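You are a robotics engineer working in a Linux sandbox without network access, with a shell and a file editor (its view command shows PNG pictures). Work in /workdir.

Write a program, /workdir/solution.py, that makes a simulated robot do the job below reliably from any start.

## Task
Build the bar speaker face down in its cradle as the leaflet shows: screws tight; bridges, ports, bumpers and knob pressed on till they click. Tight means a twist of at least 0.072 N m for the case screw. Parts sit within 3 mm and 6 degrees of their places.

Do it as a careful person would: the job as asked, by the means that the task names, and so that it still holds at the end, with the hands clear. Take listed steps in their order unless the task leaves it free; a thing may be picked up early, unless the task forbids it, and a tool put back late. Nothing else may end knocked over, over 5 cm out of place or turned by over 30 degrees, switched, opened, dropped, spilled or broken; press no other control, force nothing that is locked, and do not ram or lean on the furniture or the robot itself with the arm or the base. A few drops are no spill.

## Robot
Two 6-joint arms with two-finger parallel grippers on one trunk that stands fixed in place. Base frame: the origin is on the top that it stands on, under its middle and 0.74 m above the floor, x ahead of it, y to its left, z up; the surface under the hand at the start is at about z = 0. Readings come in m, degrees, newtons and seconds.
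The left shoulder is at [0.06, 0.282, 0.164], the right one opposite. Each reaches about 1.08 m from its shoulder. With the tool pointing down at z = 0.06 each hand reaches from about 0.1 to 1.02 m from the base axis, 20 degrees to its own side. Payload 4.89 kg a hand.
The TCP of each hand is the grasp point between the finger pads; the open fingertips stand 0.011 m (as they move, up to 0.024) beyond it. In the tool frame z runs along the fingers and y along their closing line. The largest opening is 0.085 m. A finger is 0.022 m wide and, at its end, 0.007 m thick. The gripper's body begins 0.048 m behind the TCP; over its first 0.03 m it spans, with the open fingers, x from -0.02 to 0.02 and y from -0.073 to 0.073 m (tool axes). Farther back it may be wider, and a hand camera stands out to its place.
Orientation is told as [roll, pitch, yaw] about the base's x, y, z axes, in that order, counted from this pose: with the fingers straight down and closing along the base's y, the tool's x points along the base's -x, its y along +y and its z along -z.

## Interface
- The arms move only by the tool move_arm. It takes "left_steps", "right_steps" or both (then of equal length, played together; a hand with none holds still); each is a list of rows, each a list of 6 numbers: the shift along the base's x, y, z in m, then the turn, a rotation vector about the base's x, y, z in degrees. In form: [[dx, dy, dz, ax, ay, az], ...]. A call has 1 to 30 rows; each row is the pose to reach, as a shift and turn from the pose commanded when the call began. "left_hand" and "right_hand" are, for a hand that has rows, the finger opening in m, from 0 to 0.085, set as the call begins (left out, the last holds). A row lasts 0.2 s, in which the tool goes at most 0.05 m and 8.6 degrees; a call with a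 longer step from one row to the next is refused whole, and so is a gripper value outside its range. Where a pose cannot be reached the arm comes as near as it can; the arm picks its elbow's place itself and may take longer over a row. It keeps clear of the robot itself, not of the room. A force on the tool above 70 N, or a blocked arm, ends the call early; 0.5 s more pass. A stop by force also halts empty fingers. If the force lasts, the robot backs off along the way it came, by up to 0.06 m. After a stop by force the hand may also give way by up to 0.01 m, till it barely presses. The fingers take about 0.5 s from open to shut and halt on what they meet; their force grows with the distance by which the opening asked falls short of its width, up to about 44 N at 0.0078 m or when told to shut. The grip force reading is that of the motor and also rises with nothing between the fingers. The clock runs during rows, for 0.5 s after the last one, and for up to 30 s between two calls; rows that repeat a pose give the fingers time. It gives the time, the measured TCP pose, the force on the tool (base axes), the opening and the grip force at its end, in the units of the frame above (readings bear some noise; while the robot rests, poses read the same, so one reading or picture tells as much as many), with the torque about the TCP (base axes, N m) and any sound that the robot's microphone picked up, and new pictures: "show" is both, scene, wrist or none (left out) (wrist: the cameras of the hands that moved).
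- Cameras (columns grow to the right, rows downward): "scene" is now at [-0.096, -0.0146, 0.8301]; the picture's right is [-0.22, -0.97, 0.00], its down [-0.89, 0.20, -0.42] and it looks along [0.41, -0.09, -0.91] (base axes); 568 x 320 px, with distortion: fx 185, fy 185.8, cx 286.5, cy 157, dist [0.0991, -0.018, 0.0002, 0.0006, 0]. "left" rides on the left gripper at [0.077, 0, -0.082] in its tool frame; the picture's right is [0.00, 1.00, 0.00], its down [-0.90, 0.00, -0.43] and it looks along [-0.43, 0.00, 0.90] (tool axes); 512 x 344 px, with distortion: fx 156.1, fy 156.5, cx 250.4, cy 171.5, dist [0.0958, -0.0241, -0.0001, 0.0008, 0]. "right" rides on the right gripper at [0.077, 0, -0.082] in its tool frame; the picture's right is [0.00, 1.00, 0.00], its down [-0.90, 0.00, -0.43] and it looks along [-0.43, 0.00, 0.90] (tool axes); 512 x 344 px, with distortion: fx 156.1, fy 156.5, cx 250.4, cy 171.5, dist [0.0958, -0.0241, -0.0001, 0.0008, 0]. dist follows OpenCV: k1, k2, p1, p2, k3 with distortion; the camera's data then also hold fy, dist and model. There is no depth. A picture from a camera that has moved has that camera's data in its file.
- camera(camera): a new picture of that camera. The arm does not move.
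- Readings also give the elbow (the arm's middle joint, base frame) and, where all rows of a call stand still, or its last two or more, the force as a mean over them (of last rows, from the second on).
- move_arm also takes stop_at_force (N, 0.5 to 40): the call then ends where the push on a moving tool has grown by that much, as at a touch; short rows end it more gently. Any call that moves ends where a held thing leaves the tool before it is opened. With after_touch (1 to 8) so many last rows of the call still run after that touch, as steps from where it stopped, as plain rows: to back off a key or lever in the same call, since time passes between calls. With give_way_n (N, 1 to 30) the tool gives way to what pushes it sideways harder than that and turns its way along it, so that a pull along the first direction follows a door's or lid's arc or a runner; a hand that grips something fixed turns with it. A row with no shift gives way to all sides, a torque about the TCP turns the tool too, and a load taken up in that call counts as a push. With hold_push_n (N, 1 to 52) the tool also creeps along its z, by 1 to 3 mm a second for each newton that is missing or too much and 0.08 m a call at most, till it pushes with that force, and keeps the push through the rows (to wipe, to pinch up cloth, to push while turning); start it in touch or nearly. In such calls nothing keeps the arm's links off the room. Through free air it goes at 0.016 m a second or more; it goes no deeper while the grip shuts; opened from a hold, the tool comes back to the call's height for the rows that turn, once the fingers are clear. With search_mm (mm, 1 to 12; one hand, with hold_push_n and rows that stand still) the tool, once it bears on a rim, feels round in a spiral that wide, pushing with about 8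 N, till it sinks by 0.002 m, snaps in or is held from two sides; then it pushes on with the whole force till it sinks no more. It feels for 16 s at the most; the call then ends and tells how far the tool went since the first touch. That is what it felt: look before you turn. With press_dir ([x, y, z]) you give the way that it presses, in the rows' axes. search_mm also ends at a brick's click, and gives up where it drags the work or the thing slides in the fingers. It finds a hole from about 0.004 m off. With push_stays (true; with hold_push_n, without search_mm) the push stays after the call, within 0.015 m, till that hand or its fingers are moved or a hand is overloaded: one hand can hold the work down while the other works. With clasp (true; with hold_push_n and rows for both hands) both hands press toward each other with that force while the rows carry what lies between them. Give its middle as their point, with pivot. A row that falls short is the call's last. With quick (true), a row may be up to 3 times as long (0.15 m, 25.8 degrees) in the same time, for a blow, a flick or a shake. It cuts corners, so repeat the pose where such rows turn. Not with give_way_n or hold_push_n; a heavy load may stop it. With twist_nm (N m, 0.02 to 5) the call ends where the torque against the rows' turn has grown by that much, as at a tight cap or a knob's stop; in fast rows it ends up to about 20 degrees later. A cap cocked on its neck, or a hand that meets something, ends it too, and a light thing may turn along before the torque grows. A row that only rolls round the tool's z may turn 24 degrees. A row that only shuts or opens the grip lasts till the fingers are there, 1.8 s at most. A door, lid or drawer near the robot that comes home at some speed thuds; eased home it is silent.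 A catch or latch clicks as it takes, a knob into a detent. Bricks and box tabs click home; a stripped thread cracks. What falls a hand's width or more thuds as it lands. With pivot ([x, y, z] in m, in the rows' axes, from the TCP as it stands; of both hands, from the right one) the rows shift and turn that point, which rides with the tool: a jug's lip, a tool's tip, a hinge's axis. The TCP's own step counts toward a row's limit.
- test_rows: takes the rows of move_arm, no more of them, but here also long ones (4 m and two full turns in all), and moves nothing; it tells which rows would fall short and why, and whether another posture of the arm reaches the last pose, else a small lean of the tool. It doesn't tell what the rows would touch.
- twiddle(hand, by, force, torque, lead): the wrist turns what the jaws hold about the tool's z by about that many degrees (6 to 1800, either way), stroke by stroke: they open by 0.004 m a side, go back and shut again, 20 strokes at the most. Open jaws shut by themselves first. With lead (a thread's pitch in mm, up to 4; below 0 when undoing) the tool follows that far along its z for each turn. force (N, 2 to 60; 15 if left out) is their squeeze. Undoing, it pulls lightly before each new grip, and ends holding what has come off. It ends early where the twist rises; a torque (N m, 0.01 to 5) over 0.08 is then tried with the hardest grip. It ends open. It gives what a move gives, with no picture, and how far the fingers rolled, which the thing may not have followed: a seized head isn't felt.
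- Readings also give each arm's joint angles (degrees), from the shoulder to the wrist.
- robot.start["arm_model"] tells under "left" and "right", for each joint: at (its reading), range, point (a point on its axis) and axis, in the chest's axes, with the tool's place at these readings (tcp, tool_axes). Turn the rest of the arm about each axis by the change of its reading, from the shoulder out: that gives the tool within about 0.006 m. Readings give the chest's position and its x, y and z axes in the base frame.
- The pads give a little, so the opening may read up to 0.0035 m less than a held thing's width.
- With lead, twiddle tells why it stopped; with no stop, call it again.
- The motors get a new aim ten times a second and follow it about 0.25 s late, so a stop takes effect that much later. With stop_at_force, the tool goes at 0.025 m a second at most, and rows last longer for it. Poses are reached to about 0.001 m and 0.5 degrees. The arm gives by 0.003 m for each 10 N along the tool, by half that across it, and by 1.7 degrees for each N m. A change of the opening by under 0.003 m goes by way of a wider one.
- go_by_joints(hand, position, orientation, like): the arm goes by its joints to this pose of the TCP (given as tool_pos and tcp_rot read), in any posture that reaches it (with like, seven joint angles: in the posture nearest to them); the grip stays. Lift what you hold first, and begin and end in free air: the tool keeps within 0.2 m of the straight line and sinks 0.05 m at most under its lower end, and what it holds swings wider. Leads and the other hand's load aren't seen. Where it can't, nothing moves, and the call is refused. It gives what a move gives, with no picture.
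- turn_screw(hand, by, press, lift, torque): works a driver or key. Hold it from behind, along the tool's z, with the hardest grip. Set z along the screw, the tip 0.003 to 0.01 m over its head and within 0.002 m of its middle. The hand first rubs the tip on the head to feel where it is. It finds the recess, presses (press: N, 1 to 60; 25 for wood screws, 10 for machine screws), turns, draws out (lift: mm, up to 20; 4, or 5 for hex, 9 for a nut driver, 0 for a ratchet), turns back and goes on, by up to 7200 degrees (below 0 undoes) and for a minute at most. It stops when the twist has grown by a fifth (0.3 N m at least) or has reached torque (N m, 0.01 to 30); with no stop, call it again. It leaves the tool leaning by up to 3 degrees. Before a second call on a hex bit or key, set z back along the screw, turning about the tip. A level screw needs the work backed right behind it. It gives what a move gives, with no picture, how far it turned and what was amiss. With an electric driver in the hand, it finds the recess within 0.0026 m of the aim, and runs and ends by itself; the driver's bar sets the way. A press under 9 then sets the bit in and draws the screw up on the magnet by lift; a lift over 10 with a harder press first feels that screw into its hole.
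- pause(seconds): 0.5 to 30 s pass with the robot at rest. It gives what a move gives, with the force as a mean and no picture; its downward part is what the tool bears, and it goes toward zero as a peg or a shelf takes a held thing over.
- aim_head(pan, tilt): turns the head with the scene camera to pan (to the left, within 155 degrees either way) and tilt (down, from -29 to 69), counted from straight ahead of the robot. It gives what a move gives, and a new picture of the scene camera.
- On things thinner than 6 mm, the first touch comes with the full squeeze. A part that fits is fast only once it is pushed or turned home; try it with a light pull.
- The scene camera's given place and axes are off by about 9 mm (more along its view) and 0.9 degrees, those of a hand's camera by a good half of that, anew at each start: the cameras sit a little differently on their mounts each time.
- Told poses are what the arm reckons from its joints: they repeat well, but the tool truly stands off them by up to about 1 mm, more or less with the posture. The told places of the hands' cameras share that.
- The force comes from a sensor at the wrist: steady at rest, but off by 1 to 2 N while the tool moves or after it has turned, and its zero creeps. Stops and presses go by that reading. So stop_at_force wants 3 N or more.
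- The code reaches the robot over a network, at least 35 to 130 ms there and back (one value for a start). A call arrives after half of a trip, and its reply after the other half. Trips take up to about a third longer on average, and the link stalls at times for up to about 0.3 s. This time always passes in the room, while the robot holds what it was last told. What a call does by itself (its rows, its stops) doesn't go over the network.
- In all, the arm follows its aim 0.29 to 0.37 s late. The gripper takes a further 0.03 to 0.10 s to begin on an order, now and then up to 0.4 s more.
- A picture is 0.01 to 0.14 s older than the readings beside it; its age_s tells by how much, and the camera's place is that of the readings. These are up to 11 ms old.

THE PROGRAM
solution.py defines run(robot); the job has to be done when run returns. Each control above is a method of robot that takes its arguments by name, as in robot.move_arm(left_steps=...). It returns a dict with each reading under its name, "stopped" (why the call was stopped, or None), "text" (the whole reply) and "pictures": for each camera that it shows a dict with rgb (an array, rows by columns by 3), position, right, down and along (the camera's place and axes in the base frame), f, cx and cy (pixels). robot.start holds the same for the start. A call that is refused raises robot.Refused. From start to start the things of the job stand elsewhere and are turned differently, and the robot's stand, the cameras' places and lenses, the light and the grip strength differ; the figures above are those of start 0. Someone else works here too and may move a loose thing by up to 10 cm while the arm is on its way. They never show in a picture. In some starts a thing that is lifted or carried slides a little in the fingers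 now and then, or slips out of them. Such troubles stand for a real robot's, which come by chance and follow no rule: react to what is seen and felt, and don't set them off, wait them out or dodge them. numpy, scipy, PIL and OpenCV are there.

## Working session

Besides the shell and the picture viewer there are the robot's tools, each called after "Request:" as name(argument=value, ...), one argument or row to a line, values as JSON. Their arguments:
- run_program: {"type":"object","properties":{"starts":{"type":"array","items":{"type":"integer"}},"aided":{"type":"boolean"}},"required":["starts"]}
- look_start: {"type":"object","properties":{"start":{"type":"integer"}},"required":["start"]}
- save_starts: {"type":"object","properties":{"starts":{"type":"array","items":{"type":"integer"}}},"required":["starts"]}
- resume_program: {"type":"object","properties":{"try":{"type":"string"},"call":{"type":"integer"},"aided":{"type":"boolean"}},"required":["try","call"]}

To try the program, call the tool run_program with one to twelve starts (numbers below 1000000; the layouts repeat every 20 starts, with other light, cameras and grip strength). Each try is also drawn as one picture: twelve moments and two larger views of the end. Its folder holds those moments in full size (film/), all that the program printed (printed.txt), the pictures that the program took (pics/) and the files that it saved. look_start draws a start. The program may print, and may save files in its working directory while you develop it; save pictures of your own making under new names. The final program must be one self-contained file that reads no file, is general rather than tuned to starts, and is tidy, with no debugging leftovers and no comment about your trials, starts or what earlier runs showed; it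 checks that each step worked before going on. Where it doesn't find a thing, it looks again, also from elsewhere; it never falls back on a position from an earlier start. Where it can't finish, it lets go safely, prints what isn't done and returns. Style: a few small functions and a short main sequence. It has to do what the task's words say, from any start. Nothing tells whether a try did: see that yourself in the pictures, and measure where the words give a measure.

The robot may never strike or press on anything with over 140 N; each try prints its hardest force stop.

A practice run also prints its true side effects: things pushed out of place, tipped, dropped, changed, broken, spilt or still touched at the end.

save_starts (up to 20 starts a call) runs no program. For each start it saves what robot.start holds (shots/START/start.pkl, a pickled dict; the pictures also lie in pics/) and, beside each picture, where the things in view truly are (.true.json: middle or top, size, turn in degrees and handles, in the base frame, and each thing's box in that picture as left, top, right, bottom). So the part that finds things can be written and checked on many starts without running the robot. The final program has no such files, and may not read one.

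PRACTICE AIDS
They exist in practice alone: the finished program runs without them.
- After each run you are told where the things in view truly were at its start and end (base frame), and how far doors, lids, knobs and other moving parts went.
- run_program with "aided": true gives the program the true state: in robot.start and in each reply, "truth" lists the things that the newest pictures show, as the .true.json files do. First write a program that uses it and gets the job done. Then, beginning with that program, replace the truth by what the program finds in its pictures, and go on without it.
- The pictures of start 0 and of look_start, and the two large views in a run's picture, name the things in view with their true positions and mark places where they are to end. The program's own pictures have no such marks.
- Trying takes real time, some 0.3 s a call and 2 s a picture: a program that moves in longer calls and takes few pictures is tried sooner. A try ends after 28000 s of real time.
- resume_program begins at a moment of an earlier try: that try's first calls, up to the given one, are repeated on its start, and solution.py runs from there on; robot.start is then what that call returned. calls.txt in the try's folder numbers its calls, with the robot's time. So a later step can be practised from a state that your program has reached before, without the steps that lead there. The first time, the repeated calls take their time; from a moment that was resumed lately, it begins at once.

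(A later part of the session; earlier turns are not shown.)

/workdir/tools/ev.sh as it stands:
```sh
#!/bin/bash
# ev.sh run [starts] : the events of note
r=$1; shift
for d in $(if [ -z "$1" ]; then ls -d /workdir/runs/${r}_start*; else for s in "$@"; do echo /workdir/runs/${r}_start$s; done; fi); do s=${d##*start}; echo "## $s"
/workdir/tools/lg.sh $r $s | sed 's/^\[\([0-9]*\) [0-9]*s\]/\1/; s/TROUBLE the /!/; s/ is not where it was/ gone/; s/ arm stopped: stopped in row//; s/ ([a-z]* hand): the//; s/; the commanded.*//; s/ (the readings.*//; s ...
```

```bash
cd /workdir && cat src/50_bench.py src/60_worker.py
```

```text
# ---------------------------------------------------------------- the bench

class Bench:
    """What is known of the bench and of the things on it."""

    def __init__(self):
        self.built, self.loose, self.tall = [], [], []
        self.homes = {}         # where the front housing and the rear shell first lay
        self.wall = np.inf
        self.on_mat = None
        self.bare = np.zeros(BENCH.shape[:2], bool)

    def find_bounds(self, views):
        """The mat, the wall behind it and the leaflet on it."""
        bare, seen = chart(views, [MAT])
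        mat = BENCH[cv2.morphologyEx(np.uint8(2 * bare > seen), cv2.MORPH_OPEN, np.ones((7, 7))) > 0]
        on_mat = np.all((BENCH >= mat.min(0)) & (BENCH <= mat.max(0)), -1)
        leaflet = find_leaflet(views, on_mat)
        if not leaflet:
            raise Trouble("the leaflet was not found")
        self.tall, self.wall = [leaflet], mat[:, 0].max()
        self.on_mat = on_mat & (gap_to(self.tall, BENCH + (0, 0, 1)) > 0) & (distance(STAND, BENCH + (0, 0, 1)) > 10)

    @property
    def known(self):
        return self.tall + self.built + [t for t in self.loose if t.sure]

    def take_in(self, views, sure=False):
        """Notes the loose parts that the views show."""
        self.bare |= chart(views, [MAT])[0] > 0
        wanted = [kind for kind in HALVES if all(t.kind is not kind for t in self.built + self.loose)]
        free = self.on_mat & (gap_to([t for t in self.loose if t.kind is SHELL], BENCH + (0, 0, 1)) > 10)
        for half in find_halves(views, wanted, free):
            self.loose.append(half)
            self.homes.setdefault(half.kind, half.pose)
        large = self.tall + self.built + [t for t in self.loose if t.kind in HALVES]
        self.note(find_small_parts(views, large), sure)
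        self.note(find_screws(views, large + [t for t in self.loose if t.kind in SMALL_PARTS]), sure)

    def note(self, found, sure):
        for new in found:
            old = [t for t in self.loose if apart(t.pose, new.pose) < 16]
            if self.on_mat[cell_of(new.pose)] and not any(t.sure and (t.kind is new.kind or tilt(t.pose) > 1) for t in old):
                self.loose = [t for t in self.loose if t not in old] + [Thing(new.kind, new.pose, sure and new.sure)]

    def leads(self, kind, views, centre, radius):
        """Places in this circle where a part of this kind may have got to."""
        glimpsed = [t.middle for t in self.loose if t.kind is kind and not t.sure and np.linalg.norm(t.middle - centre) < radius]
        cells = self.on_mat & (self.bare | (gap_to(self.built + self.loose, BENCH + (0, 0, 1)) < 16))
        odd = odd_places(kind, views, self.known, cells & (np.linalg.norm(BENCH - centre, axis=-1) < radius), 5)
        places = glimpsed + [place for place in odd if all(np.linalg.norm(place - other) > 20 for other in glimpsed)]
        return sorted(places, key=lambda place: np.linalg.norm(place - centre))

    def identify(self, kind, place, views):
        """Notes how a new part of this kind lies, if close views of the place show one; tells whether they do."""
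        cells, known = np.linalg.norm((BENCH - place)[..., :2], axis=-1) < kind.size / 2 + 20, self.known
        self.loose = [t for t in self.loose if t.sure or t.kind is not kind or np.linalg.norm(t.middle - place) > 1]
        if not views:
            return False
        score, _, pose = max((s for spot in [place, *odd_places(kind, views, known, cells, 1)]
                              for s in sightings_at(spot, kind, views, known)), key=lambda s: s.score)
        thing = Thing(kind, pose)
        log("identify", kind.name, place.round(), len(views), "score %.2f" % score, thing.middle.round(1), "tilt %.0f" % tilt(pose))
        if score < 0.75 or gap_to(known, thing.middle) < 0:
            return False
        self.loose = [thing] + [t for t in self.loose if t.sure or gap_to([thing], t.middle) > 14]
        return True

    def obstacles(self, pose):
        """Points on all that stands near this place, known or not."""
        things = self.built + self.loose
        unknown = BENCH[self.on_mat & ~self.bare & (np.linalg.norm(BENCH - pose[:3, 3], axis=-1) < 140)]
        unknown = unknown[gap_to(things, unknown + (0, 0, 1)) > 16]
        points = np.vstack([apply(t.pose, t.kind.points) for t in things] + [unknown + (0, 0, z) for z in (10, 30)])
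        return points[np.linalg.norm(points - pose[:3, 3], axis=1) < 200]

    def room(self, points):
        """How far each of the points is from the wall and the leaflet."""
        return np.minimum(self.wall - points[:, 0], gap_to(self.tall, points))

    def free_places(self, near):
        """Places with bare mat all around, the roomy and near ones first."""
        free = self.on_mat & self.bare & (gap_to(self.loose + self.built[:1], BENCH + (0, 0, 1)) > 0)
        room = cv2.distanceTransform(np.uint8(free), cv2.DIST_L2, 5)[::6, ::6] * CELL_SIZE
        places, room = BENCH[::6, ::6][room > 40], room[room > 40]
        return places[np.argsort(np.linalg.norm(places - near, axis=1) - 8 * np.minimum(room, 65))]


# ---------------------------------------------------------------- getting about

ROOM, LEAST_ROOM = 12.0, 4.0
HOVER = 45.0
CLUTTER = 65.0          # about how high the things on the mat get

# Where the camera goes to look over the bench: distance and bearing from the arm's axis, height and pitch.
FIRST_SURVEY = [(300, -85, 260, 20), (290, -38, 260, 20), (290, 10, 260, 20), (290, 58, 260, 20),
                (400, 25, 280, 0), (370, -5, 280, -5), (410, -32, 280, 0)]
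CLOSER_SURVEY = [(400, -75, 220, 5), (220, -105, 220, 30), (220, -60, 220, 30), (220, -15, 220, 30), (220, 35, 220, 30),
                 (340, 40, 220, 10), (470, 15, 230, 5), (540, 0, 240, 5), (540, -16, 240, 5), (560, -30, 240, 5),
                 (400, -15, 220, 10), (480, -50, 230, 5)]

# The height of the TCP and the pitches of the hand, the best first, for looking at one place.
WIDELY, CLOSELY = (145, (25, 0, -25, 45)), (LOW, (-25, 0, 25, 45))


@dataclass
class Load:
    kind: Kind
    pose: np.ndarray        # in the hand's frame
    width: float
    origin: np.ndarray      # where it was picked up
    rest: float             # the tilt at which it can be set down


class Worker:
    """The robot at the bench: one arm works while the other is parked."""

    def __init__(self, robot):
        readings = dict(robot.start)
        self.arms = [Arm(robot, side, readings) for side in ("right", "left")]
        self.arm = None
        self.load = None
        self.misses = []        # poses of the hand at which a grip has failed
        self.bench = Bench()

    def room(self, arm, pose, load=None):
        """How far the hand, its wrist and its load keep off the wall, the leaflet and the rest of the robot."""
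        limbs, other = arm.limbs(pose), self.arms[arm is self.arms[0]]
        wrist = np.vstack([limbs[4, 4:], *limbs[5:]])
        points = np.vstack([hand_points(round(load.width)), apply(load.pose, load.kind.points[::3])]) if load else hand_points(85)
        bulk = np.vstack([wrist, balls(apply(pose, points))])
        fixed = np.minimum(self.bench.room(bulk[:, :3]), distance(STAND + COLLARS, bulk[:, :3])) - bulk[:, 3]
        return min(fixed.min(), np.min(wrist[:, 2] - wrist[:, 3]) - CLUTTER,
                   gap_between(bulk, np.vstack([*limbs[:3], *other.parked_limbs])))

    def room_over(self, arm, pose, load=None):
        """The least room at this pose and on the way up from it; none if it is out of the arm's range."""
        if not arm.in_range(pose):
            return 0.0
        way_up = pose, above(pose, 20), above(pose, HOVER), at_height(above(pose, HOVER), TRAVEL)
        return min(self.room(arm, p, load) for p in way_up)

    def routes(self, arm, start, goal, load):
        """The ways with room to the goal: straight, along a lane in front of the leaflet, or high over everything."""
        out = above(start, HOVER) if is_under_collar(start) else start
        room = min(ROOM, *(self.room(arm, at_height(p, max(p[2, 3], LOW)), load) - 2 for p in (out, goal)))
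        ways = [(TRAVEL, [])]
        for cradle, ahead in itertools.product(self.bench.built[:1], (0, 40, 80)):
            x, y = cradle.pose[:2, 3] + (ahead, 0)
            turn = [(x, y, start), (x, y, goal)]
            ways += [(TRAVEL, turn), (TRAVEL, [(x + 40, start[1, 3], start)] + turn)]
        ways += [(HIGH, []), (HIGH, [(*arm.hub[:2, 3], pose) for pose in (start, goal)])]
        for height, places in ways + [(LOW, [])] * (load is None):
            up, over = (at_height(pose, max(pose[2, 3], height)) for pose in (out, goal))
            stops = [start, out, up, *(frame(x, y, height, yaw=angles(pose)[2]) for x, y, pose in places), over, goal]
            route = [pose for a, b in zip(stops, stops[1:]) if a is not b for pose in arm.way(a, b)]
            if all(pose[2, 3] < min(height, TRAVEL) - 1 or self.room(arm, pose, load) > room for pose in route):
                yield route

    def travel(self, goal, gap=None, then=()):
        """Goes to the goal if it and the poses after it can be reached; tells whether it did."""
        arm = self.arm
        if arm.in_range(goal) and self.room(arm, goal, self.load) > LEAST_ROOM:
            for route in self.routes(arm, arm.pose, goal, self.load):
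                if arm.can_follow(route, then):
                    arm.follow(route, gap, rest=1)
                    return True
        return False

    def use(self, arm):
        if arm is not self.arm:
            if self.arm:
                if not self.travel(self.arm.hub):
                    raise Trouble(f"the {self.arm.side} arm finds no way back")
                self.arm.move(self.arm.parked)
            self.arm = arm
            if arm:
                arm.move(arm.hub)

    def look_from(self, poses):
        return [self.arm.look() for pose in poses if self.room(self.arm, pose) > ROOM and self.travel(pose, 85)]

    def survey(self, stations):
        arm = self.arm
        return self.look_from(camera_at(*arm.around(radius, bearing), z, arm.sign * bearing, pitch)
                              for radius, bearing, z, pitch in stations)

    def calibrate(self):
        """Finds the cradle, and how the camera really sits on the hand by looking at the cradle from all sides."""
        arm = self.arm
        views = self.look_from([camera_at(280, 0, 330, 0, 15)])
        cradle = find_cradle(views)
        x, y = cradle[:2, 3]
        ahead = self.look_from([camera_at(x - 10, y, 250, 0, -20)])
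        near = x, y + arm.sign * 127
        heading = arm.heading(frame(*near))
        yaws = heading + np.clip(np.sort(wrap(np.arange(45, 360, 90) - heading)), -150, 150)
        views += self.look_from([frame(x, y - arm.sign * 100, TRAVEL, yaw=-arm.sign * 90)] + [frame(*near, 150, yaw=a) for a in yaws])
        for yaw in yaws[::-1]:
            arm.move(frame(*near, 75, yaw=yaw), rest=1)
            views.append(arm.look())

        def place(values):
            arm.mount = CAMERA @ frame(*values[:6])
            for view in views + ahead:
                view.pose = view.hand @ arm.mount
            return cradle @ frame(*values[6:8], yaw=values[8])

        found = fit(CRADLE, place, [6, 6, 6, 0.6, 0.6, 0.6, 10, 10, 2], views, (16, 12, 8, 5, 3, 1.5, 1.5))
        log("calibrated", arm.side, found.values, found.support)
        if found.support < 0.6:
            raise Trouble("the cradle was not found")
        self.bench.built = self.bench.built or [Thing(CRADLE, turned(found.pose, 180 * (found.pose[0, 1] < 0)))]
        arm.offset = (self.bench.built[0].pose - found.pose)[:3, 3]
        return views[:1] + ahead

    def get_ready(self):
        for arm in self.arms:
            for pose in (at_height(arm.pose, HIGH), at_height(arm.hub, HIGH), arm.parked):
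                arm.move(pose)
        views = []
        for arm in self.arms:
            self.use(arm)
            views += self.calibrate() + self.survey(FIRST_SURVEY)
        self.bench.find_bounds(views)
        self.bench.take_in(views, sure=True)

    def stations(self, arm, place, height, pitches):
        """Poses of the hand from which its camera sees the place, one for each side that has room."""
        for bearing in range(0, 360, 45):
            for pitch, twist in itertools.product(pitches, (0, 45, -45, 90, -90, 135, -135)):
                pose = frame(0, 0, height, 0, pitch, arm.heading(frame(*place)) + twist)
                x, y, z = (pose @ CAMERA)[:3, 3] - place
                pose = frame(*apply(frame(-x, -y, yaw=bearing), (z / 2, 0, 0))) @ pose
                right, down, depth = apply(inverse(pose @ CAMERA), place)
                if abs(right) < 0.8 * depth and -0.7 * depth < down < 0.05 * depth and self.room_over(arm, pose) > ROOM:
                    yield pose
                    break

    def views_of(self, place, way):
        choices = [(arm, list(self.stations(arm, place, *way))) for arm in self.arms]
        arm, poses = max(choices, key=lambda choice: min(len(choice[1]), 5) + 1.5 * (choice[0] is self.arm))
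        self.use(arm)
        return self.look_from(poses[::1 + len(poses) // 6])

    def look_for(self, kind, views, centre, radius):
        """Takes in the views and looks closely at what may be a new part of this kind; tells whether there is one."""
        before = len(self.bench.known)
        if views:
            self.bench.take_in(views)
        if kind in HALVES:
            return len(self.bench.known) > before
        leads = self.bench.leads(kind, views, centre, radius)
        return any(self.bench.identify(kind, place, self.views_of(place, CLOSELY)) for place in leads)

    def look_around(self, kind, *places):
        """Looks for a part that has gone, around one place after the other."""
        return any(self.look_for(kind, self.views_of(place, WIDELY), place, 220) for place in np.multiply(places, (1, 1, 0)))

    def find(self, kind):
        """A loose part of this kind; looks over the bench again if none is known."""
        arms = sorted(self.arms, key=lambda arm: arm is not self.arm)
        surveys = [([], self.arm), *itertools.product((CLOSER_SURVEY, FIRST_SURVEY), arms)]
        while not (things := [t for t in self.bench.loose if t.kind is kind and t.sure]):
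            if not surveys:
                raise Trouble(f"no {kind.name} was found")
            stations, arm = surveys.pop(0)
            log("survey for", kind.name, arm.side, len(stations))
            self.use(arm)
            self.look_for(kind, self.survey(stations), self.arm.pose[:3, 3], np.inf)
        return things[0]
```

```bash
cd /workdir && cat src/70_handling.py
```

```text
# ---------------------------------------------------------------- picking up and setting down

RELEASE = 4.0                   # how much wider than a part the fingers open to let it go
FULL_LEAN, ROLL = 60, 81        # a hand that grips with this lean can right a toppled part by so much

# How the hand comes, in the part's frame, and its load once it has shut: fingers that come askew turn the part.
Hold = namedtuple("Hold", "cost arm opening reach load final")


def hand_on(grip, lean):
    """The hand's pose in the part's frame; a leaning hand grips with the lower corners of its pads."""
    corner = np.sign(lean)
    return frame(grip.x, grip.y, grip.tip, yaw=grip.yaw) @ frame(2 * corner, pitch=lean) @ frame(-11 * corner, 0, fingertip(grip.width))


def crowding(worker, arm, pose, load, obstacles):
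    """A cost for coming close to other things, to the robot itself, to the ends of the arm's range and to a miss."""
    room, gap = worker.room_over(arm, pose, load), load.width if load else 85
    if room < LEAST_ROOM:
        return np.inf
    clearance = distance(hand_solids(gap), apply(inverse(pose), obstacles)).min(initial=99)
    grounded = apply(pose, [(*corner, -fingertip(gap)) for corner in corners(0, 0, 22, gap + 14)])[:, 2].min() < 0
    strain = abs(arm.twist(pose)) / 90 + np.linalg.norm(arm.span(pose)) / 150
    misses = sum(apart(pose, miss) < 20 and pose[:3, 1] @ miss[:3, 1] > 0.9 for miss in worker.misses)
    return 2 * max(0, 5 - clearance) + 50 * (clearance < 1 or grounded) + max(0, 25 - room) ** 2 / 40 + strain + 25 * misses


def hands_on(thing):
    """Each grip and lean, with the hand's pose in the part's frame and the tilt at which the part can be set down."""
    kind = thing.kind
    if not is_toppled(thing.pose):
        for grip, lean in itertools.product(kind.grips, kind.leans):
            yield grip, lean, hand_on(grip, lean), 0
        return
    tipped = max(kind.toppled, key=lambda t: kind.resting((0, 0, 0), 0, t)[2, :3] @ thing.pose[2, :3])
    lying = kind.resting((0, 0, 0), 0, tipped)
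    if kind in HALVES:
        x, _, z = apply(lying, (0, 0, 11.5))
        grips = [(Grip(x, 0, z + 28, yaw, 23), 0, tipped / 2) for yaw in (90, -90)]
    else:
        z = apply(lying, kind.waist)[2]
        tip = max(0.6, z - 12)
        grips = [(Grip((z - tip) / np.tan(np.radians(FULL_LEAN)) - 4.5, 0, tip, 0, kind.size), FULL_LEAN, max(0, tipped - ROLL))]
        grips += [(Grip(x, 0, tip, yaw, width, 45 + abs(x)), lean, tipped)
                  for yaw, width in zip(range(0, 360, 90), [kind.size, kind.points[:, 2].max()] * 2)
                  for x in ((0, -6, 6) if yaw % 180 == 0 else [0] * (tipped == 90)) for lean in kind.leans]
    for grip, lean, rest in grips:
        yield grip, lean, inverse(lying) @ hand_on(grip, lean), rest


def holds_for(worker, thing, targets):
    """The ways to grip a part, wherever it lies; from a final one it can be set on one of the targets."""
    kind, toppled = thing.kind, is_toppled(thing.pose)
    turns = [0] if toppled and tilt(thing.pose) < 160 else range(0, 360, kind.period or 15)
    skews = [0, 22, -22, 45, -45] if kind.period == 180 and not toppled else [0]
    for arm, (grip, lean, hand, rest) in itertools.product(worker.arms, hands_on(thing)):
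        load = Load(kind, inverse(hand), grip.width, thing.pose, rest)
        final = (grip.final and not rest and (lean == 0 or kind is SCREW)
                 and any(worker.room_over(arm, target @ hand, load) > ROOM for target in targets))
        for turn, skew in itertools.product(turns, skews):
            opening = (grip.width + 22 * abs(np.sin(np.radians(skew)))) / np.cos(np.radians(skew)) + kind.spare
            if opening < 90:
                cost = grip.cost + (abs(lean) + abs(skew)) / 5 + 20 * (skew != 0 or not final) + 2 * (arm is not worker.arm)
                reach = frame(yaw=turn) @ frame(grip.x, yaw=skew) @ frame(-grip.x) @ hand
                yield Hold(cost, arm, min(85, opening), reach, load, final and skew == 0)


def best_first(worker, thing, holds):
    """The holds for which there is room, by their own cost and that of their crowding."""
    obstacles, weighed = worker.bench.obstacles(thing.pose), []
    for hold in sorted(holds, key=lambda h: h.cost):
        while weighed and weighed[0].cost < hold.cost:
            yield weighed.pop(0)
        coming = replace(hold.load, pose=inverse(hold.reach), width=hold.opening)
        cost = hold.cost + crowding(worker, hold.arm, thing.pose @ hold.reach, coming, obstacles)
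        if cost < np.inf:
            weighed = sorted(weighed + [hold._replace(cost=cost)], key=lambda h: h.cost)
    yield from weighed


def over(thing, hand):
    """Where the hand starts to go down on a part."""
    return thing.pose @ raised(hand, HOVER) if 3 < tilt(thing.pose) < 55 else above(thing.pose @ hand, HOVER)


def approach(worker, thing, targets):
    """Brings a hand over the part; gives the hold that it is set for."""
    for hold in best_first(worker, thing, holds_for(worker, thing, targets)):
        pose, load = thing.pose @ hold.reach, hold.load
        onward = (route for target in targets for route in worker.routes(hold.arm, pose, target @ inverse(load.pose), load))
        if thing.kind not in HALVES or load.rest or any(onward):
            worker.use(hold.arm)
            then = [over(thing, hold.reach), pose, at_height(above(pose, HOVER), TRAVEL)]
            if any(worker.travel(at_height(pose @ frame(z=back), TRAVEL), load.width + 50, then) for back in (70, 0)):
                log("hold", thing.kind.name, thing.pose[:2, 3].round(), hold.arm.side, "cost %.1f" % hold.cost, angles(pose)[1:].round(), hold.final)
                return hold
    worker.bench.loose.sort(key=lambda t: t is thing)
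    raise Trouble(f"the {thing.kind.name} is out of reach")


def look_again(worker, thing, support):
    """Notes the exact place of a part; if it has gone, looks around for it."""
    view = worker.arm.look()
    worker.bench.bare |= chart([view], [MAT])[0] > 0
    found = fit_level(thing.kind, thing.pose, [view])
    log("seen", thing.kind.name, found.values, "sup %.2f" % found.support)
    if found.support < support or apart(found.pose, thing.pose) > 7:
        lose_track(worker, thing)
    thing.pose = found.pose


def lose_track(worker, thing):
    worker.bench.loose.remove(thing)
    worker.look_around(thing.kind, thing.middle)
    raise Trouble(f"the {thing.kind.name} is not where it was")


def is_holding(arm, width):
    return max(0.75 * width - 1, width - 4.5) < arm.gap < width + 1.5 and arm.read("grasp_force") > 3


def pick_up(worker, thing, targets):
    """Grips a part; tells whether it can go to one of the targets in this hold."""
    _, arm, opening, reach, load, final = approach(worker, thing, targets)
    look_again(worker, thing, 0.3)
    arm.move(over(thing, reach), rest=1)
    look_again(worker, thing, 0.4)
    arm.grip(opening)
    is_down = arm.feel_down(thing.pose @ reach, 5) < 2.5
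    if is_down:
        arm.grip(load.width - thing.kind.squeeze)
    log("gripped" if is_down else "MET SOMETHING", arm.gap, arm.read("grasp_force"))
    if not is_down or not is_holding(arm, load.width):
        arm.grip(opening)
        log("MISSED")
        worker.misses.append(arm.pose)
        lose_track(worker, thing)
    x, _, z = (inverse(arm.pose) @ thing.pose @ reach)[:3, 3]
    worker.load = replace(load, pose=frame(x, 0, z) @ load.pose)
    worker.bench.loose.remove(thing)
    worker.bench.bare |= gap_to([thing], BENCH + (0, 0, 1)) < 16
    log("in hand", in_hand(worker.load, arm.look()))
    return final


def in_hand(load, view):
    pads = frame(z=5 - fingertip(load.width))
    found = fit(load.kind, lambda v: view.hand @ pads @ frame(v[0], v[1], v[2], 0, v[3], v[4]) @ inverse(pads) @ load.pose, [2, 1, 2, 4, 1], [view])
    return found.values.round(1), round(found.support, 2)


def carry(worker, targets):
    """Brings the load over the handiest of the targets; gives that one, or None if there is no way."""
    hand, obstacles = inverse(worker.load.pose), worker.bench.obstacles(targets[0])
    released = replace(worker.load, width=worker.load.width + RELEASE)
    costs = [crowding(worker, worker.arm, target @ hand, released, obstacles) for target in targets]
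    for cost, target in sorted(zip(costs, targets), key=lambda pair: pair[0]):
        if cost < np.inf and worker.travel(raised(target @ hand, HOVER), then=[target @ hand]):
            return target
    return None


def let_go(worker):
    arm, load = worker.arm, worker.load
    pose = arm.pose @ load.pose
    arm.grip(load.width + RELEASE)
    worker.load = None
    arm.move(arm.pose @ frame(z=HOVER), step=20)
    return pose


def free_targets(worker):
    """For one free place after the other, the poses there that suit the load; a long part goes back where it lay."""
    arm, load, bench = worker.arm, worker.load, worker.bench
    if load.kind in HALVES:
        home = bench.homes[load.kind]
        yield [load.kind.resting(home[:3, 3], angles(home)[2] + yaw, load.rest) for yaw in (90, -90)]
        return
    for place in bench.free_places(np.r_[arm.around(400, -30), 0]):
        if np.linalg.norm(place[:2] - arm.axis) > NEAREST + 40 and place[0] < bench.built[0].pose[0, 3] + 140:
            yaws = range(0, 360, 30)
            if load.rest:
                hand, obstacles = hand_on(Grip(0, 0, 1, 0, 0), FULL_LEAN), bench.obstacles(frame(*place))
                yaws = [yaw for yaw in yaws if crowding(worker, arm, frame(*place, yaw=yaw) @ hand, None, obstacles) < 8]
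            if yaws:
                yield [load.kind.resting(place, yaw, load.rest) for yaw in yaws]


def set_aside(worker):
    """Sets the load on a free place where it is easy to grip."""
    arm, load = worker.arm, worker.load
    for targets in free_targets(worker):
        target = carry(worker, targets)
        if target is not None:
            arm.feel_down(raised(target @ inverse(load.pose), -4), 10)
            pose = frame(*(let_go(worker) - target)[:2, 3]) @ target
            log("set aside", target[:2, 3], load.rest)
            if is_toppled(load.origin):
                worker.look_around(load.kind, apply(pose, load.kind.waist))
            else:
                worker.bench.loose.insert(0, Thing(load.kind, pose))
            return
    raise Trouble(f"there is no free place for the {load.kind.name}")


def recover(worker):
    """Frees the hand after a trouble, and looks for a part that has slipped out of it."""
    arm, load = worker.arm, worker.load
    if load and not is_holding(arm, load.width):
        log("LOST", load.kind.name, load.origin[:2, 3], arm.pose[:3, 3], arm.gap)
        arm.grip(load.width)
        worker.load = None
        here, back = arm.pose[:3, 3], (load.origin - arm.pose)[:3, 3]
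        worker.look_around(load.kind, here + 60 * unit(back), here + 0.8 * back)
    elif load:
        set_aside(worker)
```

```bash
cd /workdir && cat src/80_build.py src/90_main.py; cat build.sh; cat dev/e12.py dev/e27.py
```

```text
# ---------------------------------------------------------------- building

# Where a part sits on its host, the point of it that the fingertips press on, whether it clicks,
# and how far above its place it is let go because the fingers have no room to follow.
Seat = namedtuple("Seat", "kind host place z top clicks early", defaults=[False, 0])

STEPS = [
    Seat(HOUSING, CRADLE, (0, 0), 12, (-30, 0, 2.5)),
    *(Seat(MESH, HOUSING, place, 2.5, (0, 0, 1.7), early=10) for place in DRIVER_PLACES),
    *(Seat(DRIVER, HOUSING, place, 8.5, (0, 0, 24)) for place in DRIVER_PLACES),
    *(Seat(BRIDGE, HOUSING, place, 33, (0, 0, 8), True) for place in DRIVER_PLACES),
    Seat(BOARD, HOUSING, (38, 0), 9, (-13, 6, 19.5)),
    Seat(CELL, HOUSING, (-30, 0), 2.5, (0, 0, 19)),
    Seat(SHELL, HOUSING, (0, 0), 23.4, (-5, 0, 38)),
    *(Seat(SCREW, SHELL, place, 11.5, (0, 0, 20), early=4) for place in SCREW_PLACES),
    *(Seat(BUMPER, SHELL, place, 22.3, (0, 0, 12), True) for place in BUMPER_PLACES),
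    *(Seat(PORT, SHELL, place, 8.3, (0, 0, 22), True) for place in PORT_PLACES),
    Seat(KNOB, SHELL, KNOB_PLACE, 24.3, (0, 0, 15), True),
]

REGRIPS = 6
SEATED = 2.0            # how far above its place a part may feel
HEAD_WIDTH, HEAD_HEIGHT = 9.0, 4.0
OFF_HEAD = 16.0         # the opening that clears a screw's head
TURNING_GRIP = 31.0     # N; with this the fingers slip on a tight screw before its thread suffers
BEARING_PUSH = 50.0     # N; and so they do with this push on its head
TIGHT, TOO_TIGHT = 0.072, 0.18      # N m
PECKS = [(0.6 * np.sqrt(k + 0.8), 137.5 * k) for k in range(1, 21)]     # where to try for a screw's hole


def bring(worker, seat, host):
    """Fetches a part and holds it over its seat; gives the pose that it is to have there."""
    step = 45 if seat.kind in (SCREW, BUMPER, PORT, KNOB) else seat.kind.period or 180
    targets = [host.pose @ frame(*seat.place, seat.z, yaw=yaw) for yaw in range(0, 360, step)]
    target = None
    for _ in range(REGRIPS):
        if pick_up(worker, worker.find(seat.kind), targets):
            target = carry(worker, targets)
            break
        set_aside(worker)
    if target is None:
        raise Trouble(f"the {seat.kind.name} cannot be brought to its seat")
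    view = worker.arm.look()
    log("at seat", in_hand(worker.load, view), worker.arm.gap, angles(view.hand)[2].round())
    if host.kind is SHELL:
        others = [Thing(seat.kind, view.hand @ worker.load.pose)] + [t for t in worker.bench.built if t is not host]
        found = fit(SHELL, lambda v: host.pose @ frame(v[0], v[1], yaw=v[2]), [1.5, 1.5, 0.4], [view], (4, 2.5, 1.5), others)
        log("host", found.values, float(found.support))
        if found.support > 0.6:
            return found.pose @ inverse(host.pose) @ target
    return target


def lower(worker, seat, target):
    """Feels the load into its seat."""
    arm, clicks = worker.arm, worker.arm.clicks
    goal = raised(target @ inverse(worker.load.pose), seat.early)

    def is_in():
        return arm.clicks > clicks or arm.pose[2, 3] < goal[2, 3] + SEATED or not is_holding(arm, worker.load.width)

    arm.feel_down(raised(goal, 0 if seat.early else -5), *{HOUSING: [43], SHELL: [43], SCREW: [14, 1.0]}.get(seat.kind, [22]))
    log("touch", (arm.pose - goal)[:3, 3], arm.clicks - clicks)
    if seat.kind is SCREW:
        for radius, bearing in PECKS:       # dragged over the shell it would tip in the fingers
            if not is_in():
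                spot = frame(*apply(frame(yaw=bearing), (radius, 0, 0))) @ goal
                arm.follow([raised(arm.pose, 2.5), at_height(spot, arm.pose[2, 3] + 2.5)])
                arm.feel_down(spot, 20, 1.0)
                log("peck", radius, bearing, (arm.pose - goal)[:3, 3])
    else:
        for options in ({}, {"search_mm": 4}):
            if not is_in():
                arm.press(12, **options)
                log("press", options, (arm.pose - goal)[:3, 3], arm.clicks - clicks)
    if not is_in():
        raise Trouble(f"the {seat.kind.name} did not go in")


def feel(arm, point):
    """Shuts the fingers and feels for the top of something at this point; tells how much higher it is."""
    pose = frame(*point, yaw=angles(arm.pose)[2]) @ frame(z=fingertip(0))
    arm.move(at_height(pose, max(arm.pose[2, 3], pose[2, 3] + 15)))
    arm.grip(0)
    return arm.feel_down(raised(pose, -4), 10) - 4


def press_home(arm, seat, target, clicks):
    """Presses on a part that was let go till it is down or has clicked; tells how far above its place it is."""
    height = feel(arm, apply(target, seat.top))
    level = arm.pose[2, 3] - height
    for force in (15, 30, 48):
        if height > -3 and (arm.clicks == clicks if seat.clicks else height > SEATED and force < 20):
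            arm.press(force)
            height = arm.pose[2, 3] - level
            log("pressed", force, height)
    log("top", height, arm.clicks - clicks)
    arm.move(raised(arm.pose, 20))
    return height


def take_back(worker, arm, load, hand):
    """Grips again a part that was let go at this pose of the hand."""
    worker.use(arm)
    if worker.travel(raised(hand, HOVER), load.width + RELEASE + 2):
        arm.feel_down(hand, 15)
        arm.grip(load.width - load.kind.squeeze)
        worker.load = load


def install(worker, seat):
    host = next(t for t in worker.bench.built if t.kind is seat.host)
    target = bring(worker, seat, host)
    arm, load, clicks = worker.arm, worker.load, worker.arm.clicks
    lower(worker, seat, target)
    hand = arm.pose
    let_go(worker)
    if seat.kind is SCREW:
        stand_over(worker, target)
    height = press_home(worker.arm, seat, target, clicks)
    if not -3 < height < SEATED + 0.5 or seat.clicks and arm.clicks == clicks:
        take_back(worker, arm, load, hand)
        raise Trouble(f"the {seat.kind.name} does not sit in its place")
    worker.bench.built.append(Thing(seat.kind, target))


def stand_over(worker, screw):
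    """Brings an upright hand over a screw, wound back as far as there is room; gives the yaws of its stroke."""
    spot = frame(*screw[:3, 3] + (0, 0, 35))
    arms = sorted(worker.arms, key=lambda arm: arm is not worker.arm)
    for (first, last), arm in itertools.product([(152, -152), (152, -40), (40, -152), (96, -96), (60, -60)], arms):
        yaws = arm.heading(spot) + np.linspace(first, last, int((first - last) / 23.5) + 2)
        arc = [turned(spot, yaw) for yaw in yaws]
        if all(worker.room_over(arm, pose) > ROOM for pose in arc):
            worker.use(arm)
            if worker.travel(raised(arc[0], 30), then=arc):
                return yaws
    raise Trouble("there is no room to turn the screw")


def stroke(arm, arc, gap, **options):
    """Grips a screw's head, turns it along the arc, lets go and goes back; tells whether its twist ended the turn."""
    stopped = arm.play(arc[:1] * 3 + arc, gap, **options)["stopped"]
    arm.grip(OFF_HEAD)
    reached = np.argmin([abs(arm.twist(pose) - arm.twist(arm.pose)) for pose in arc])
    arm.follow(arm.way(arm.pose, arc[reached]) + arc[:reached][::-1])
    return bool(stopped) and "torque" in stopped


def run_down(arm, arc):
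    """Turns a screw with the fingertips until its head meets the shell."""
    arm.move(arc[0], 0, rest=5)
    gap = HEAD_WIDTH * max(0, 1 - TURNING_GRIP / max(1, arm.read("grasp_force")))
    log("run down", arm.side, len(arc), float(arm.read("grasp_force")))
    for turns in np.arange(0, 8.5, (arm.twist(arc[0]) - arm.twist(arc[-1])) / 360):
        stroke(arm, arc, gap)
        if turns > 4.5:
            arm.grip(0)
            if stroke(arm, [turned(arc[0], -1.5 * k) for k in range(9)], 0, twist_nm=0.6 * TIGHT):
                log("down after", turns)
                return


def bear_and_turn(arm, head):
    """Pushes on a screw's head with the shut fingers and turns till they slip; tells the twist that is left."""
    arm.move(raised(head, 1))
    arm.press(BEARING_PUSH)
    arc = [turned(arm.pose, -6 * k) for k in range(20)]
    stopped = arm.play(arc, hold_push_n=BEARING_PUSH, press_dir=DOWN, twist_nm=TOO_TIGHT)["stopped"]
    twist = arm.read("moment")[2]
    arm.move(raised(arm.pose, 25))
    log("bear", twist, arm.read("moment")[2], stopped and stopped[:60])
    return TOO_TIGHT if stopped and "torque" in stopped else twist - arm.read("moment")[2]


def tighten(worker, seat):
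    """Tightens the screw that was set in last."""
    screw = worker.bench.built[-1].pose
    yaws = stand_over(worker, screw)
    arm = worker.arm
    arm.grip(OFF_HEAD)
    arm.feel_down(raised(arm.pose, -34), 12, 1.2)
    hole = np.r_[screw[:2, 3], arm.pose[2, 3] - fingertip(OFF_HEAD)]
    run_down(arm, [frame(*hole + (0, 0, fingertip(HEAD_WIDTH) + 0.4), yaw=yaw) for yaw in yaws])
    height = feel(arm, hole + (0, 0, HEAD_HEIGHT))
    log("head", height)
    if abs(height) < 1.5:
        head, twists = arm.pose, []
        for _ in range(8):
            twists.append(bear_and_turn(arm, head))
            if len(twists) > 1 and min(twists[-2:]) > TIGHT:
                log("twist", np.round(twists, 2))
                print(f"A screw is down and withstands {twists[-1]:.2f} N m.")
                return
    raise Trouble(f"the {seat.kind.name} is not tight")


# ---------------------------------------------------------------- the job

def insist(worker, step, seat, attempts=7):
    """Does a step, starting it afresh after each trouble."""
    for left in reversed(range(attempts)):
        try:
            log("=====", step.__name__, seat.kind.name)
            if left < attempts - 1:
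                recover(worker)
            return step(worker, seat)
        except Trouble as trouble:
            log("TROUBLE", trouble)
            if not left or worker.arm.knocks > 1:
                raise


def withdraw(worker):
    """Sets down what the hand still holds and parks the arm."""
    try:
        if worker.arm:
            recover(worker)
        worker.use(None)
    except Trouble as trouble:
        print(f"The hand is not clear: {trouble}")


def run(robot):
    worker, steps = Worker(robot), list(STEPS)
    try:
        worker.get_ready()
        while steps:
            insist(worker, install, steps[0])
            if steps[0].kind is SCREW:
                insist(worker, tighten, steps[0], 2)
            steps.pop(0)
        print("The speaker is built.")
    except (Trouble, robot.Refused) as trouble:
        print(f"Stopped because {trouble}. Not done: {', '.join(seat.kind.name for seat in steps)}.")
    withdraw(worker)
#!/bin/bash
# build.sh dev/eX.py : development build;  build.sh : final build
cd /workdir
if [ -n "$1" ]; then cat src/[1-9]*.py dev/hook.py $1 > solution.py; else cat src/[1-9]*.py | grep -v '^ *log(' > solution.py; fi
python -c "import solution"; wc -l solution.py
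_run = run
def run(robot):
    try: _run(Spy(robot))
    except Exception: log('CRASH', traceback.format_exc()); print('CRASH')

import os
_follow = Arm.follow
def run(robot):
    worker = Worker(Spy(robot)); rng = np.random.default_rng(int(os.getcwd().split('start')[-1])); n = [0]
    def follow(arm, poses, gap=None, rest=0):
        load = worker.load
        if load and sys._getframe(1).f_code.co_name == 'travel' and len(poses) > 6 and n[0] < 1 and rng.random() < (0.1 if load.kind in HALVES else 0.35):
            n[0] += 1; k = int(rng.integers(2, len(poses) - 2))
            _follow(arm, poses[:k]); arm.play(poses[k:k + 2], load.width + 5); arm.grip(load.width - load.kind.squeeze)
            raise Trouble('INJECTED')
        _follow(arm, poses, gap, rest)
    Arm.follow = follow
    def truth(kind): return [(*(np.array(t['centre']) * 1000).round().astype(int).tolist(), t['tilt']) for t in _T['truth'] if t['name'].split()[-1] == kind.name.split()[-1] and 'centre' in t]
    try:
        worker.get_ready()
        for seat in STEPS:
            n[0] = 0
            try:
                insist(worker, install, seat, 4)
                if n[0]: worker.arm.look(); log('NOTE done', truth(seat.kind))
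            except Trouble as t:
                log('NOTE GAVE UP', t, truth(seat.kind)); print('GAVE UP', t)
                if seat.kind in HALVES or worker.arm.knocks > 1: break
                try: recover(worker)
                except Trouble as t: log('NOTE STUCK', t); break
        withdraw(worker)
    except Exception: log('CRASH', traceback.format_exc()); print('CRASH')
```

```bash
cd /workdir && cat dev/hook.py; cat tools/ed.py tools/ev2.sh tools/ls.sh tools/cl.sh tools/sh.py; sed -n 1,80p tools/d.py; grep -A30 CRASH runs/034_start158/log.txt | head -50
```

```text
# ======================= development only =======================
import pickle, builtins, time, traceback, sys
_T = dict(n=0, calls=0, t=0.0, truth=[], tag='')
def log(*a):
    with open('log.txt', 'a') as f: builtins.print('[%d %.0fs]' % (_T['calls'], _T['t']), *[round(float(x), 2) if isinstance(x, float) else x for x in a], file=f)
np.set_printoptions(precision=2, suppress=True, linewidth=200, legacy='1.25')
class Spy:
    def __init__(s, robot):
        s._r = robot; s.start = robot.start; s.Refused = robot.Refused
        s.last = dict(robot.start)
    def __getattr__(s, name):
        f = getattr(s._r, name)
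        def call(**kw):
            r = f(**kw)
            _T['calls'] += 1; _T['t'] = r.get('t', _T['t'])
            if name == 'camera' and r.get('truth'): _T['truth'] = r['truth']
            if name == 'camera': _T['pic'] = r['pictures'][kw['camera']]
            side = 'left' if ('left_steps' in kw or kw.get('hand') == 'left' or kw.get('camera') == 'left') else 'right'
            if name == 'pause': side = _T.get('side', side)
            _T['side'] = side
            o = 'left' if side == 'right' else 'right'
            txt = '|'.join(l for l in r['text'].split('\n') if not l.startswith((o + '_', 'chest', 'head', 't:', side + '_elbow', side + '_joint', side + ' joints', o + ' joints')))
            for a, b in [(side + '_', ''), ('tool_pos: ', ''), ('tcp_rot: ', ''), ('wrist_force: ', 'F'), ('moment: ', 'M'), ('finger_gap: ', 'gap'), ('grasp_force: ', 'G'), (', ', ','), ("the force on the tool changed by as much as was asked; the commanded pose now lies on the row's line,as far along as the tool got", 'TOUCH')]: txt = txt.replace(a, b)
            fr = sys._getframe(1); names = []
            while fr and len(names) < 5: names.append(fr.f_code.co_name); fr = fr.f_back
            names = [n for n in names if n not in ('play', 'follow', 'move', 'wrapped', '_look')][:2]
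            with open('calls.log', 'a') as g:
                builtins.print(_T['calls'], '%.1f' % _T['t'], side[0], name.replace('move_arm', ''), '<'.join(names), {k.replace(side + '_', ''): (len(v) if k.endswith('steps') else (round(v, 4) if isinstance(v, float) else v)) for k, v in kw.items() if k != 'camera'} or '', txt, file=g)
            return r
        return call
_look0 = Arm.look
def _look(self):
    v = _look0(self)
    v.name = 'v%04d' % _T['calls']
    d = dict(_T['pic']); d['png'] = cv2.imencode('.png', d.pop('rgb'))[1]
    pickle.dump(dict(picture=d, mount=self.mount, hand=v.hand, gap=v.gap, side=self.side, truth=_T['truth'], tag=_T['tag'] or sys._getframe(1).f_code.co_name), open(v.name + '.pkl', 'wb'))
    return v
Arm.look = _look
_KINDS = {k.name: k for k in [CRADLE, LEAFLET, SCREW] + HALVES + SMALL_PARTS}
_insist = insist
def insist(worker, step, seat, *a):
    b = worker.bench; pk = lambda ts: [(t.kind.name, t.pose) for t in ts if t.sure]
    pickle.dump(dict(built=pk(b.built), loose=pk(b.loose), tall=pk(b.tall), wall=b.wall, homes={k.name: p for k, p in b.homes.items()}, on_mat=np.packbits(b.on_mat), bare=np.packbits(b.bare), arm=worker.arm.side,
        arms=[(x.mount, x.offset) for x in worker.arms], step=[i for i, s in enumerate(_STEPS) if s is seat][0], fn=step.__name__), open('state_%d.pk' % _T['calls'], 'wb'))
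    return _insist(worker, step, seat, *a)
_STEPS = list(STEPS)
def restore(worker, path):
    d = pickle.load(open(path, 'rb')); b = worker.bench; up = lambda ts: [Thing(_KINDS[n], p) for n, p in ts]
    b.built, b.loose, b.tall, b.wall = up(d['built']), up(d['loose']), up(d['tall']), d['wall']
    b.on_mat, b.bare = (np.unpackbits(d[k])[:b.bare.size].reshape(b.bare.shape) > 0 for k in ('on_mat', 'bare'))
    for x, (m, o) in zip(worker.arms, d['arms']): x.mount, x.offset = m, o
    b.homes = {_KINDS[n]: p for n, p in d.get("homes", {}).items()}
    worker.arm = [x for x in worker.arms if x.side == d['arm']][0]
    _T['calls'] = int(path.split('_')[-1][:-3])
    return d
_identify = Bench.identify
def identify(b, kind, place, views):
    pk = lambda ts: [(t.kind.name, t.pose) for t in ts if t.sure]
    pickle.dump(dict(known=pk(b.known), kind=kind.name, place=place, views=[v.name for v in views]), open('ident_%d.pk' % _T['calls'], 'wb'))
    near = [t for t in _T['truth'] if 'centre' in t and np.linalg.norm(np.array(t['centre']) * 1000 - place) < 30]
    if near: log('TRUE', [(t['name'], (np.array(t['centre']) * 1000).round(), t['tilt']) for t in near])
    return _identify(b, kind, place, views)
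Bench.identify = identify
import sys
def sub(path, old, new, count=1):
    p = '/workdir/src/' + path
    s = open(p).read()
    assert s.count(old) >= 1, (path, old)
    assert count != 1 or s.count(old) == 1, (path, old, s.count(old))
    open(p, 'w').write(s.replace(old, new))
#!/bin/bash
# compact events for the drop tests
/workdir/tools/ev.sh "$@" | sed -E 's/[0-9]+ press \{[^|]*\| //g; s/[0-9]+ survey for [^|]*\| /s/g; s/ \| [0-9]+ LOST [a-z ]*\[[^]]*\] \[([0-9-]*)[0-9.]* ([0-9-]*)[^|]*/ \1,\2 /g; s/!*TROUBLE INJECTED/DROP/g; s/[0-9]+ set aside [^]]*\]/aside/g; s/[0-9]+ NOTE //g; s/[0-9]+ p\[[^|]*\| /p/g; s/[0-9]+ twist [^|]*\| //g; s/, /,/g' | grep -v '^<[a-z]*> \(aside 0 | \)*$' | cut -c1-${W:-330}
#!/bin/bash
# ls.sh run start from to [hide pattern] : one line per step
/workdir/tools/lg.sh $1 $2 ${3:-0} ${4:-99999} "${5:-zzzz}" | sed 's/^\[\([0-9]*\) [0-9]*s\]/\1/; s/head pan.*//; s/; the commanded.*//; s/===== /=/' | awk '/ =/{printf "\n"} {printf "%s | ", $0}'; echo
#!/bin/bash
awk -v a=$3 -v b=$4 '{n=$1+0; if(n>=a&&n<=b)print}' /workdir/runs/$1_start$2/calls.log | grep -v " camera " | cut -c1-${5:-420}
"""sh.py run_start from to name [scale] : the pictures between two calls, with the truth of one thing"""
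import sys
from d import *
r,a,b,name=sys.argv[1:5]
vs=[load(f) for f in sorted(glob.glob('/workdir/runs/%s/v*.pkl'%r)) if int(a)<=int(f[-8:-4])<=int(b)]
last=None
for v in vs:
    o=[(np.round(np.array(t['centre'])*1000).astype(int).tolist(),t['tilt']) for t in v.truth if name in t['name']]
    if o!=last: print(v.name,v.tag,o)
    last=o
vs=vs[:12]
mont([v.rgb for v in vs],3,'a',[v.name for v in vs],scale=float(sys.argv[5]) if len(sys.argv)>5 else 0.7)
"""offline helpers: load the library from src and saved views"""
import sys, glob, pickle, os, re, time
import numpy as np, cv2
np.set_printoptions(precision=2, suppress=True, linewidth=200)
def lib(pattern='[1-9]*'):
    for f in sorted(glob.glob('/workdir/src/%s.py' % pattern)):
        exec(compile(open(f).read(), f, 'exec'), globals())
log = lambda *a: None
lib()
def load(f, mount=None):
    d = pickle.load(open(f, 'rb')); p = dict(d['picture']); p['rgb'] = cv2.imdecode(p.pop('png'), 1)
    m = d['mount'] if mount is None else mount
    v = View(p, m if abs(m[0, 3]) > 30 else CAMERA @ m, d['hand'], d['gap'])
    v.side, v.truth, v.tag, v.name, v.file = d['side'], d['truth'], d['tag'], os.path.basename(f)[:-4], f
    return v
def views(run, tag='', side=None):
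    vs = [load(f) for f in sorted(glob.glob('/workdir/runs/%s/v*.pkl' % run))]
    return [v for v in vs if re.search(tag, v.tag) and side in (None, v.side)]
def mont(ims, cols, out, names=None, scale=1, gam=1):
    ims = [np.clip(i, 0, 255).astype(np.uint8) for i in ims]
    ims = [np.dstack([i]*3) if i.ndim == 2 else i for i in ims]
    if scale != 1: ims = [cv2.resize(i, None, fx=scale, fy=scale, interpolation=cv2.INTER_CUBIC if scale > 1 else cv2.INTER_AREA) for i in ims]
    H = max(i.shape[0] for i in ims); W = max(i.shape[1] for i in ims)
    ims = [np.pad((255*(i/255.)**gam).astype(np.uint8), ((0, H-i.shape[0]), (0, W-i.shape[1]), (0, 0))) for i in ims]
    if names is not None:
        for i, n in zip(ims, names): cv2.putText(i, str(n), (3, 12), 0, 0.4, (255, 255, 0), 1)
    while len(ims) % cols: ims.append(np.zeros_like(ims[0]))
    cv2.imwrite('/workdir/v/' + out + '.png', np.vstack([np.hstack(ims[i:i+cols]) for i in range(0, len(ims), cols)])[..., ::-1])
S8 = [0, 1, 2, 3, 4, 5, 6, 7, 9, 12, 14, 19]
def draw(v, items, scale=2, crop=None, others=(), gam=0.8):
    """items: (shape, pose)"""
    im = cv2.resize((255*(np.clip(v.rgb, 0, 255)/255)**gam).astype(np.uint8), None, fx=scale, fy=scale, interpolation=cv2.INTER_CUBIC)
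    for shape, pose in items:
        p, o = seen_edges(shape, pose, v, others)
        for u in (v.project(apply(pose, p)) + 0.5) * scale - 0.5:
            cv2.circle(im, tuple((u*16).round().astype(int)), 12, (255, 0, 0), -1, cv2.LINE_AA, 4)
    if crop is not None:
        c, r = crop; u = ((v.project(np.array(c, float))) * scale).round().astype(int); r = int(r * scale)
        u = np.clip(u, 0, [im.shape[1], im.shape[0]])
        im = np.pad(im, ((r, r), (r, r), (0, 0)))[u[1]:u[1]+2*r, u[0]:u[0]+2*r]
    return np.ascontiguousarray(im[::-1, ::-1])
S10 = [0, 1, 22, 3, 4, 5, 6, 7, 8, 9]
def cviews(s, tag='', side=None):
    cal = pickle.load(open('/workdir/dev/cal10.pkl', 'rb'))
    return [load(v.file, cal[s, v.side][0]) for v in views('010_start%d' % s, tag, side)]
def oldview(name, run='004_start0'):
    p = pickle.load(open('/workdir/runs/%s/%s.pkl' % (run, name), 'rb'))
    cal = pickle.load(open('/workdir/dev/cal10.pkl', 'rb'))
    v = View(p, cal[0, p['cam']][0], np.eye(4), 85)
    ref = views('010_start0', 'first', p['cam'])[0]
    v.hand = v.told @ inverse(ref.told) @ ref.hand; v.name = name
    return v
def truths(s): return pickle.load(open('/workdir/runs/010_start%d/things.pk' % s, 'rb'))

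def mock(run):
    """a Worker with the bench of that run's first survey"""
    class R: start = {}
    w = Worker(R); vs = views(run); n = int(re.search(r'\[(\d+) \d+s\] =====', open('/workdir/runs/%s/log.txt' % run).read()).group(1))
    vs = [v for v in vs if int(v.name[1:]) <= n]
    mounts = {v.side: inverse(v.hand) @ v.pose for v in vs}
    for v in vs: v.pose = v.hand @ mounts[v.side]
    c = fit_level(CRADLE, find_cradle(vs[:1]), vs[:10], (12, 8, 5, 3, 1.5)).pose
    w.bench.built = [Thing(CRADLE, turned(c, 180 * (c[0, 1] < 0)))]
    vs = [v for v in vs if v.eye[2] > 240]
    w.bench.find_bounds(vs); w.bench.take_in(vs); w.arm = w.arms[1]; w.views = vs
    return w
[1469 2107s] CRASH Traceback (most recent call last):
  File "solution.py", line 1750, in run
    insist(worker, install, seat, 4)
    ~~~~~~^^^^^^^^^^^^^^^^^^^^^^^^^^
  File "solution.py", line 1712, in insist
    return _insist(worker, step, seat, *a)
  File "solution.py", line 1635, in insist
    recover(worker)
    ~~~~~~~^^^^^^^^
  File "solution.py", line 1427, in recover
    set_aside(worker)
    ~~~~~~~~~^^^^^^^^
  File "solution.py", line 1404, in set_aside
    target = carry(worker, targets)
  File "solution.py", line 1369, in carry
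    if cost < np.inf and worker.travel(raised(target @ hand, HOVER), then=[target @ hand]):
                         ~~~~~~~~~~~~~^^^^^^^^^^^^^^^^^^^^^^^^^^^^^^^^^^^^^^^^^^^^^^^^^^^^
  File "solution.py", line 1104, in travel
    arm.follow(route, gap, rest=1)
    ~~~~~~~~~~^^^^^^^^^^^^^^^^^^^^
  File "solution.py", line 1740, in follow
    _follow(arm, poses[:k]); arm.play(poses[k:k + 2], load.width + 5); arm.grip(load.width - load.kind.squeeze)
                             ~~~~~~~~^^^^^^^^^^^^^^^^^^^^^^^^^^^^^^^^
  File "solution.py", line 878, in play
    reply = self.robot.move_arm(**{f"{self.side}_steps": self.rows(poses)}, **options)
  File "solution.py", line 1681, in call
    r = f(**kw)
           ~~~~~~~~~~~~^^
```

```bash
cd /workdir && tail -5 runs/034_start158/log.txt; tools/cl.sh 034 158 1460 1470 380; tools/ev2.sh 034 151
```

```text
           ~~~~~~~~~~~~^^
Refused: row 1 steps farther than a row can; nothing moved

1461 2075.1 r test_rows <genexpr><can_follow {'steps': 15} every row is in reach
1462 2079.4 r  travel<carry {'steps': 17} [0.2886,-0.0751,0.1276]|[0.0,0.2,-89.9]|F[-9.5,6.1,1.7]|mean force: [-9.36,6.46,1.66]|M[-0.97,-1.23,-0.13]|gap0.0399|G31.4
1464 2080.6 r  feel_down<lower {'steps': 2, 'stop_at_force': 6} [0.2903,-0.0743,0.1211]|[0.0,0.2,-90.3]|F[-0.2,0.5,-0.6]|M[-0.07,-0.05,0.03]|gap0.0399|G31.8
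1465 2085.0 r  feel_down<lower {'steps': 22, 'stop_at_force': 4} [0.2903,-0.0746,0.0893]|[0.0,0.0,-89.9]|F[0.2,0.1,-1.1]|M[-0.02,0.0,-0.02]|gap0.0399|G31.3|stopped in row 19 (right hand): TOUCH
1466 2086.5 r  press<lower {'steps': 4, 'hold_push_n': 12, 'press_dir': [0, 0, -1]} [0.2901,-0.0745,0.0876]|[-0.3,0.5,-90.0]|F[1.2,0.5,7.3]|mean force: [-0.13,-0.63,7.84]|M[0.36,0.37,-0.07]|gap0.0399|G31.4
1467 2103.4 r  press<lower {'steps': 4, 'hold_push_n': 12, 'press_dir': [0, 0, -1], 'search_mm': 4} [0.289,-0.0741,0.0866]|[1.3,-1.7,-91.2]|F[4.7,1.3,5.1]|mean force: [0.4,-0.4,5.96]|M[0.06,0.22,0.95]|gap0.0403|G31.7|the right tool went since the first touch: [-0.0013,0.0004,-0.0012]
1468 2103.4 r test_rows <genexpr><can_follow {'steps': 15} every row is in reach
1469 2106.6 r  travel<carry {'steps': 12} [0.3506,-0.3287,0.1222]|[0.0,-0.4,-10.0]|F[6.9,-5.0,-4.7]|M[0.78,0.92,0.05]|gap0.0403|G31.8
## 151
<bridge> 253 DROP 487,252 | done [(109 311 4 0) (291 131 50 0)] | s329 MISSED | 350 !bridge gone | 350 !bridge is out of reach | 350 !bridge is out of reach | 350 !bridge is out of reach | GAVE UP the bridge is out of reach [(84 339 4 0) (291 131 50 0)] | 
<cell> s405 !cell pack did not go in | 409 DROP 424,228 | done [(290 51 25 0)] | 
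<screw> pppp556 DROP 207,-109 | done [(256 181 57 0) (325 -140 57 0) (296 -174 14 0)] | sssss870 TROUBLE no screw was found | sssss1091 TROUBLE no screw was found | sssss1289 TROUBLE no screw was found | sssss1487 TROUBLE no screw was found | GAVE UP no screw was found [(325 -140 57 0) (296 -174 14 0)] | 
<bumper> aside 0 | 1543 DROP 289,-102 | done [(292 144 64 0) (292 -100 64 0)] | 
<port> 1633 DROP 246,156 | done [(317 -56 55 0) (317 100 55 0)] | 
<knob> s1716 DROP 232,471 | aside 0 | done [] | 
```

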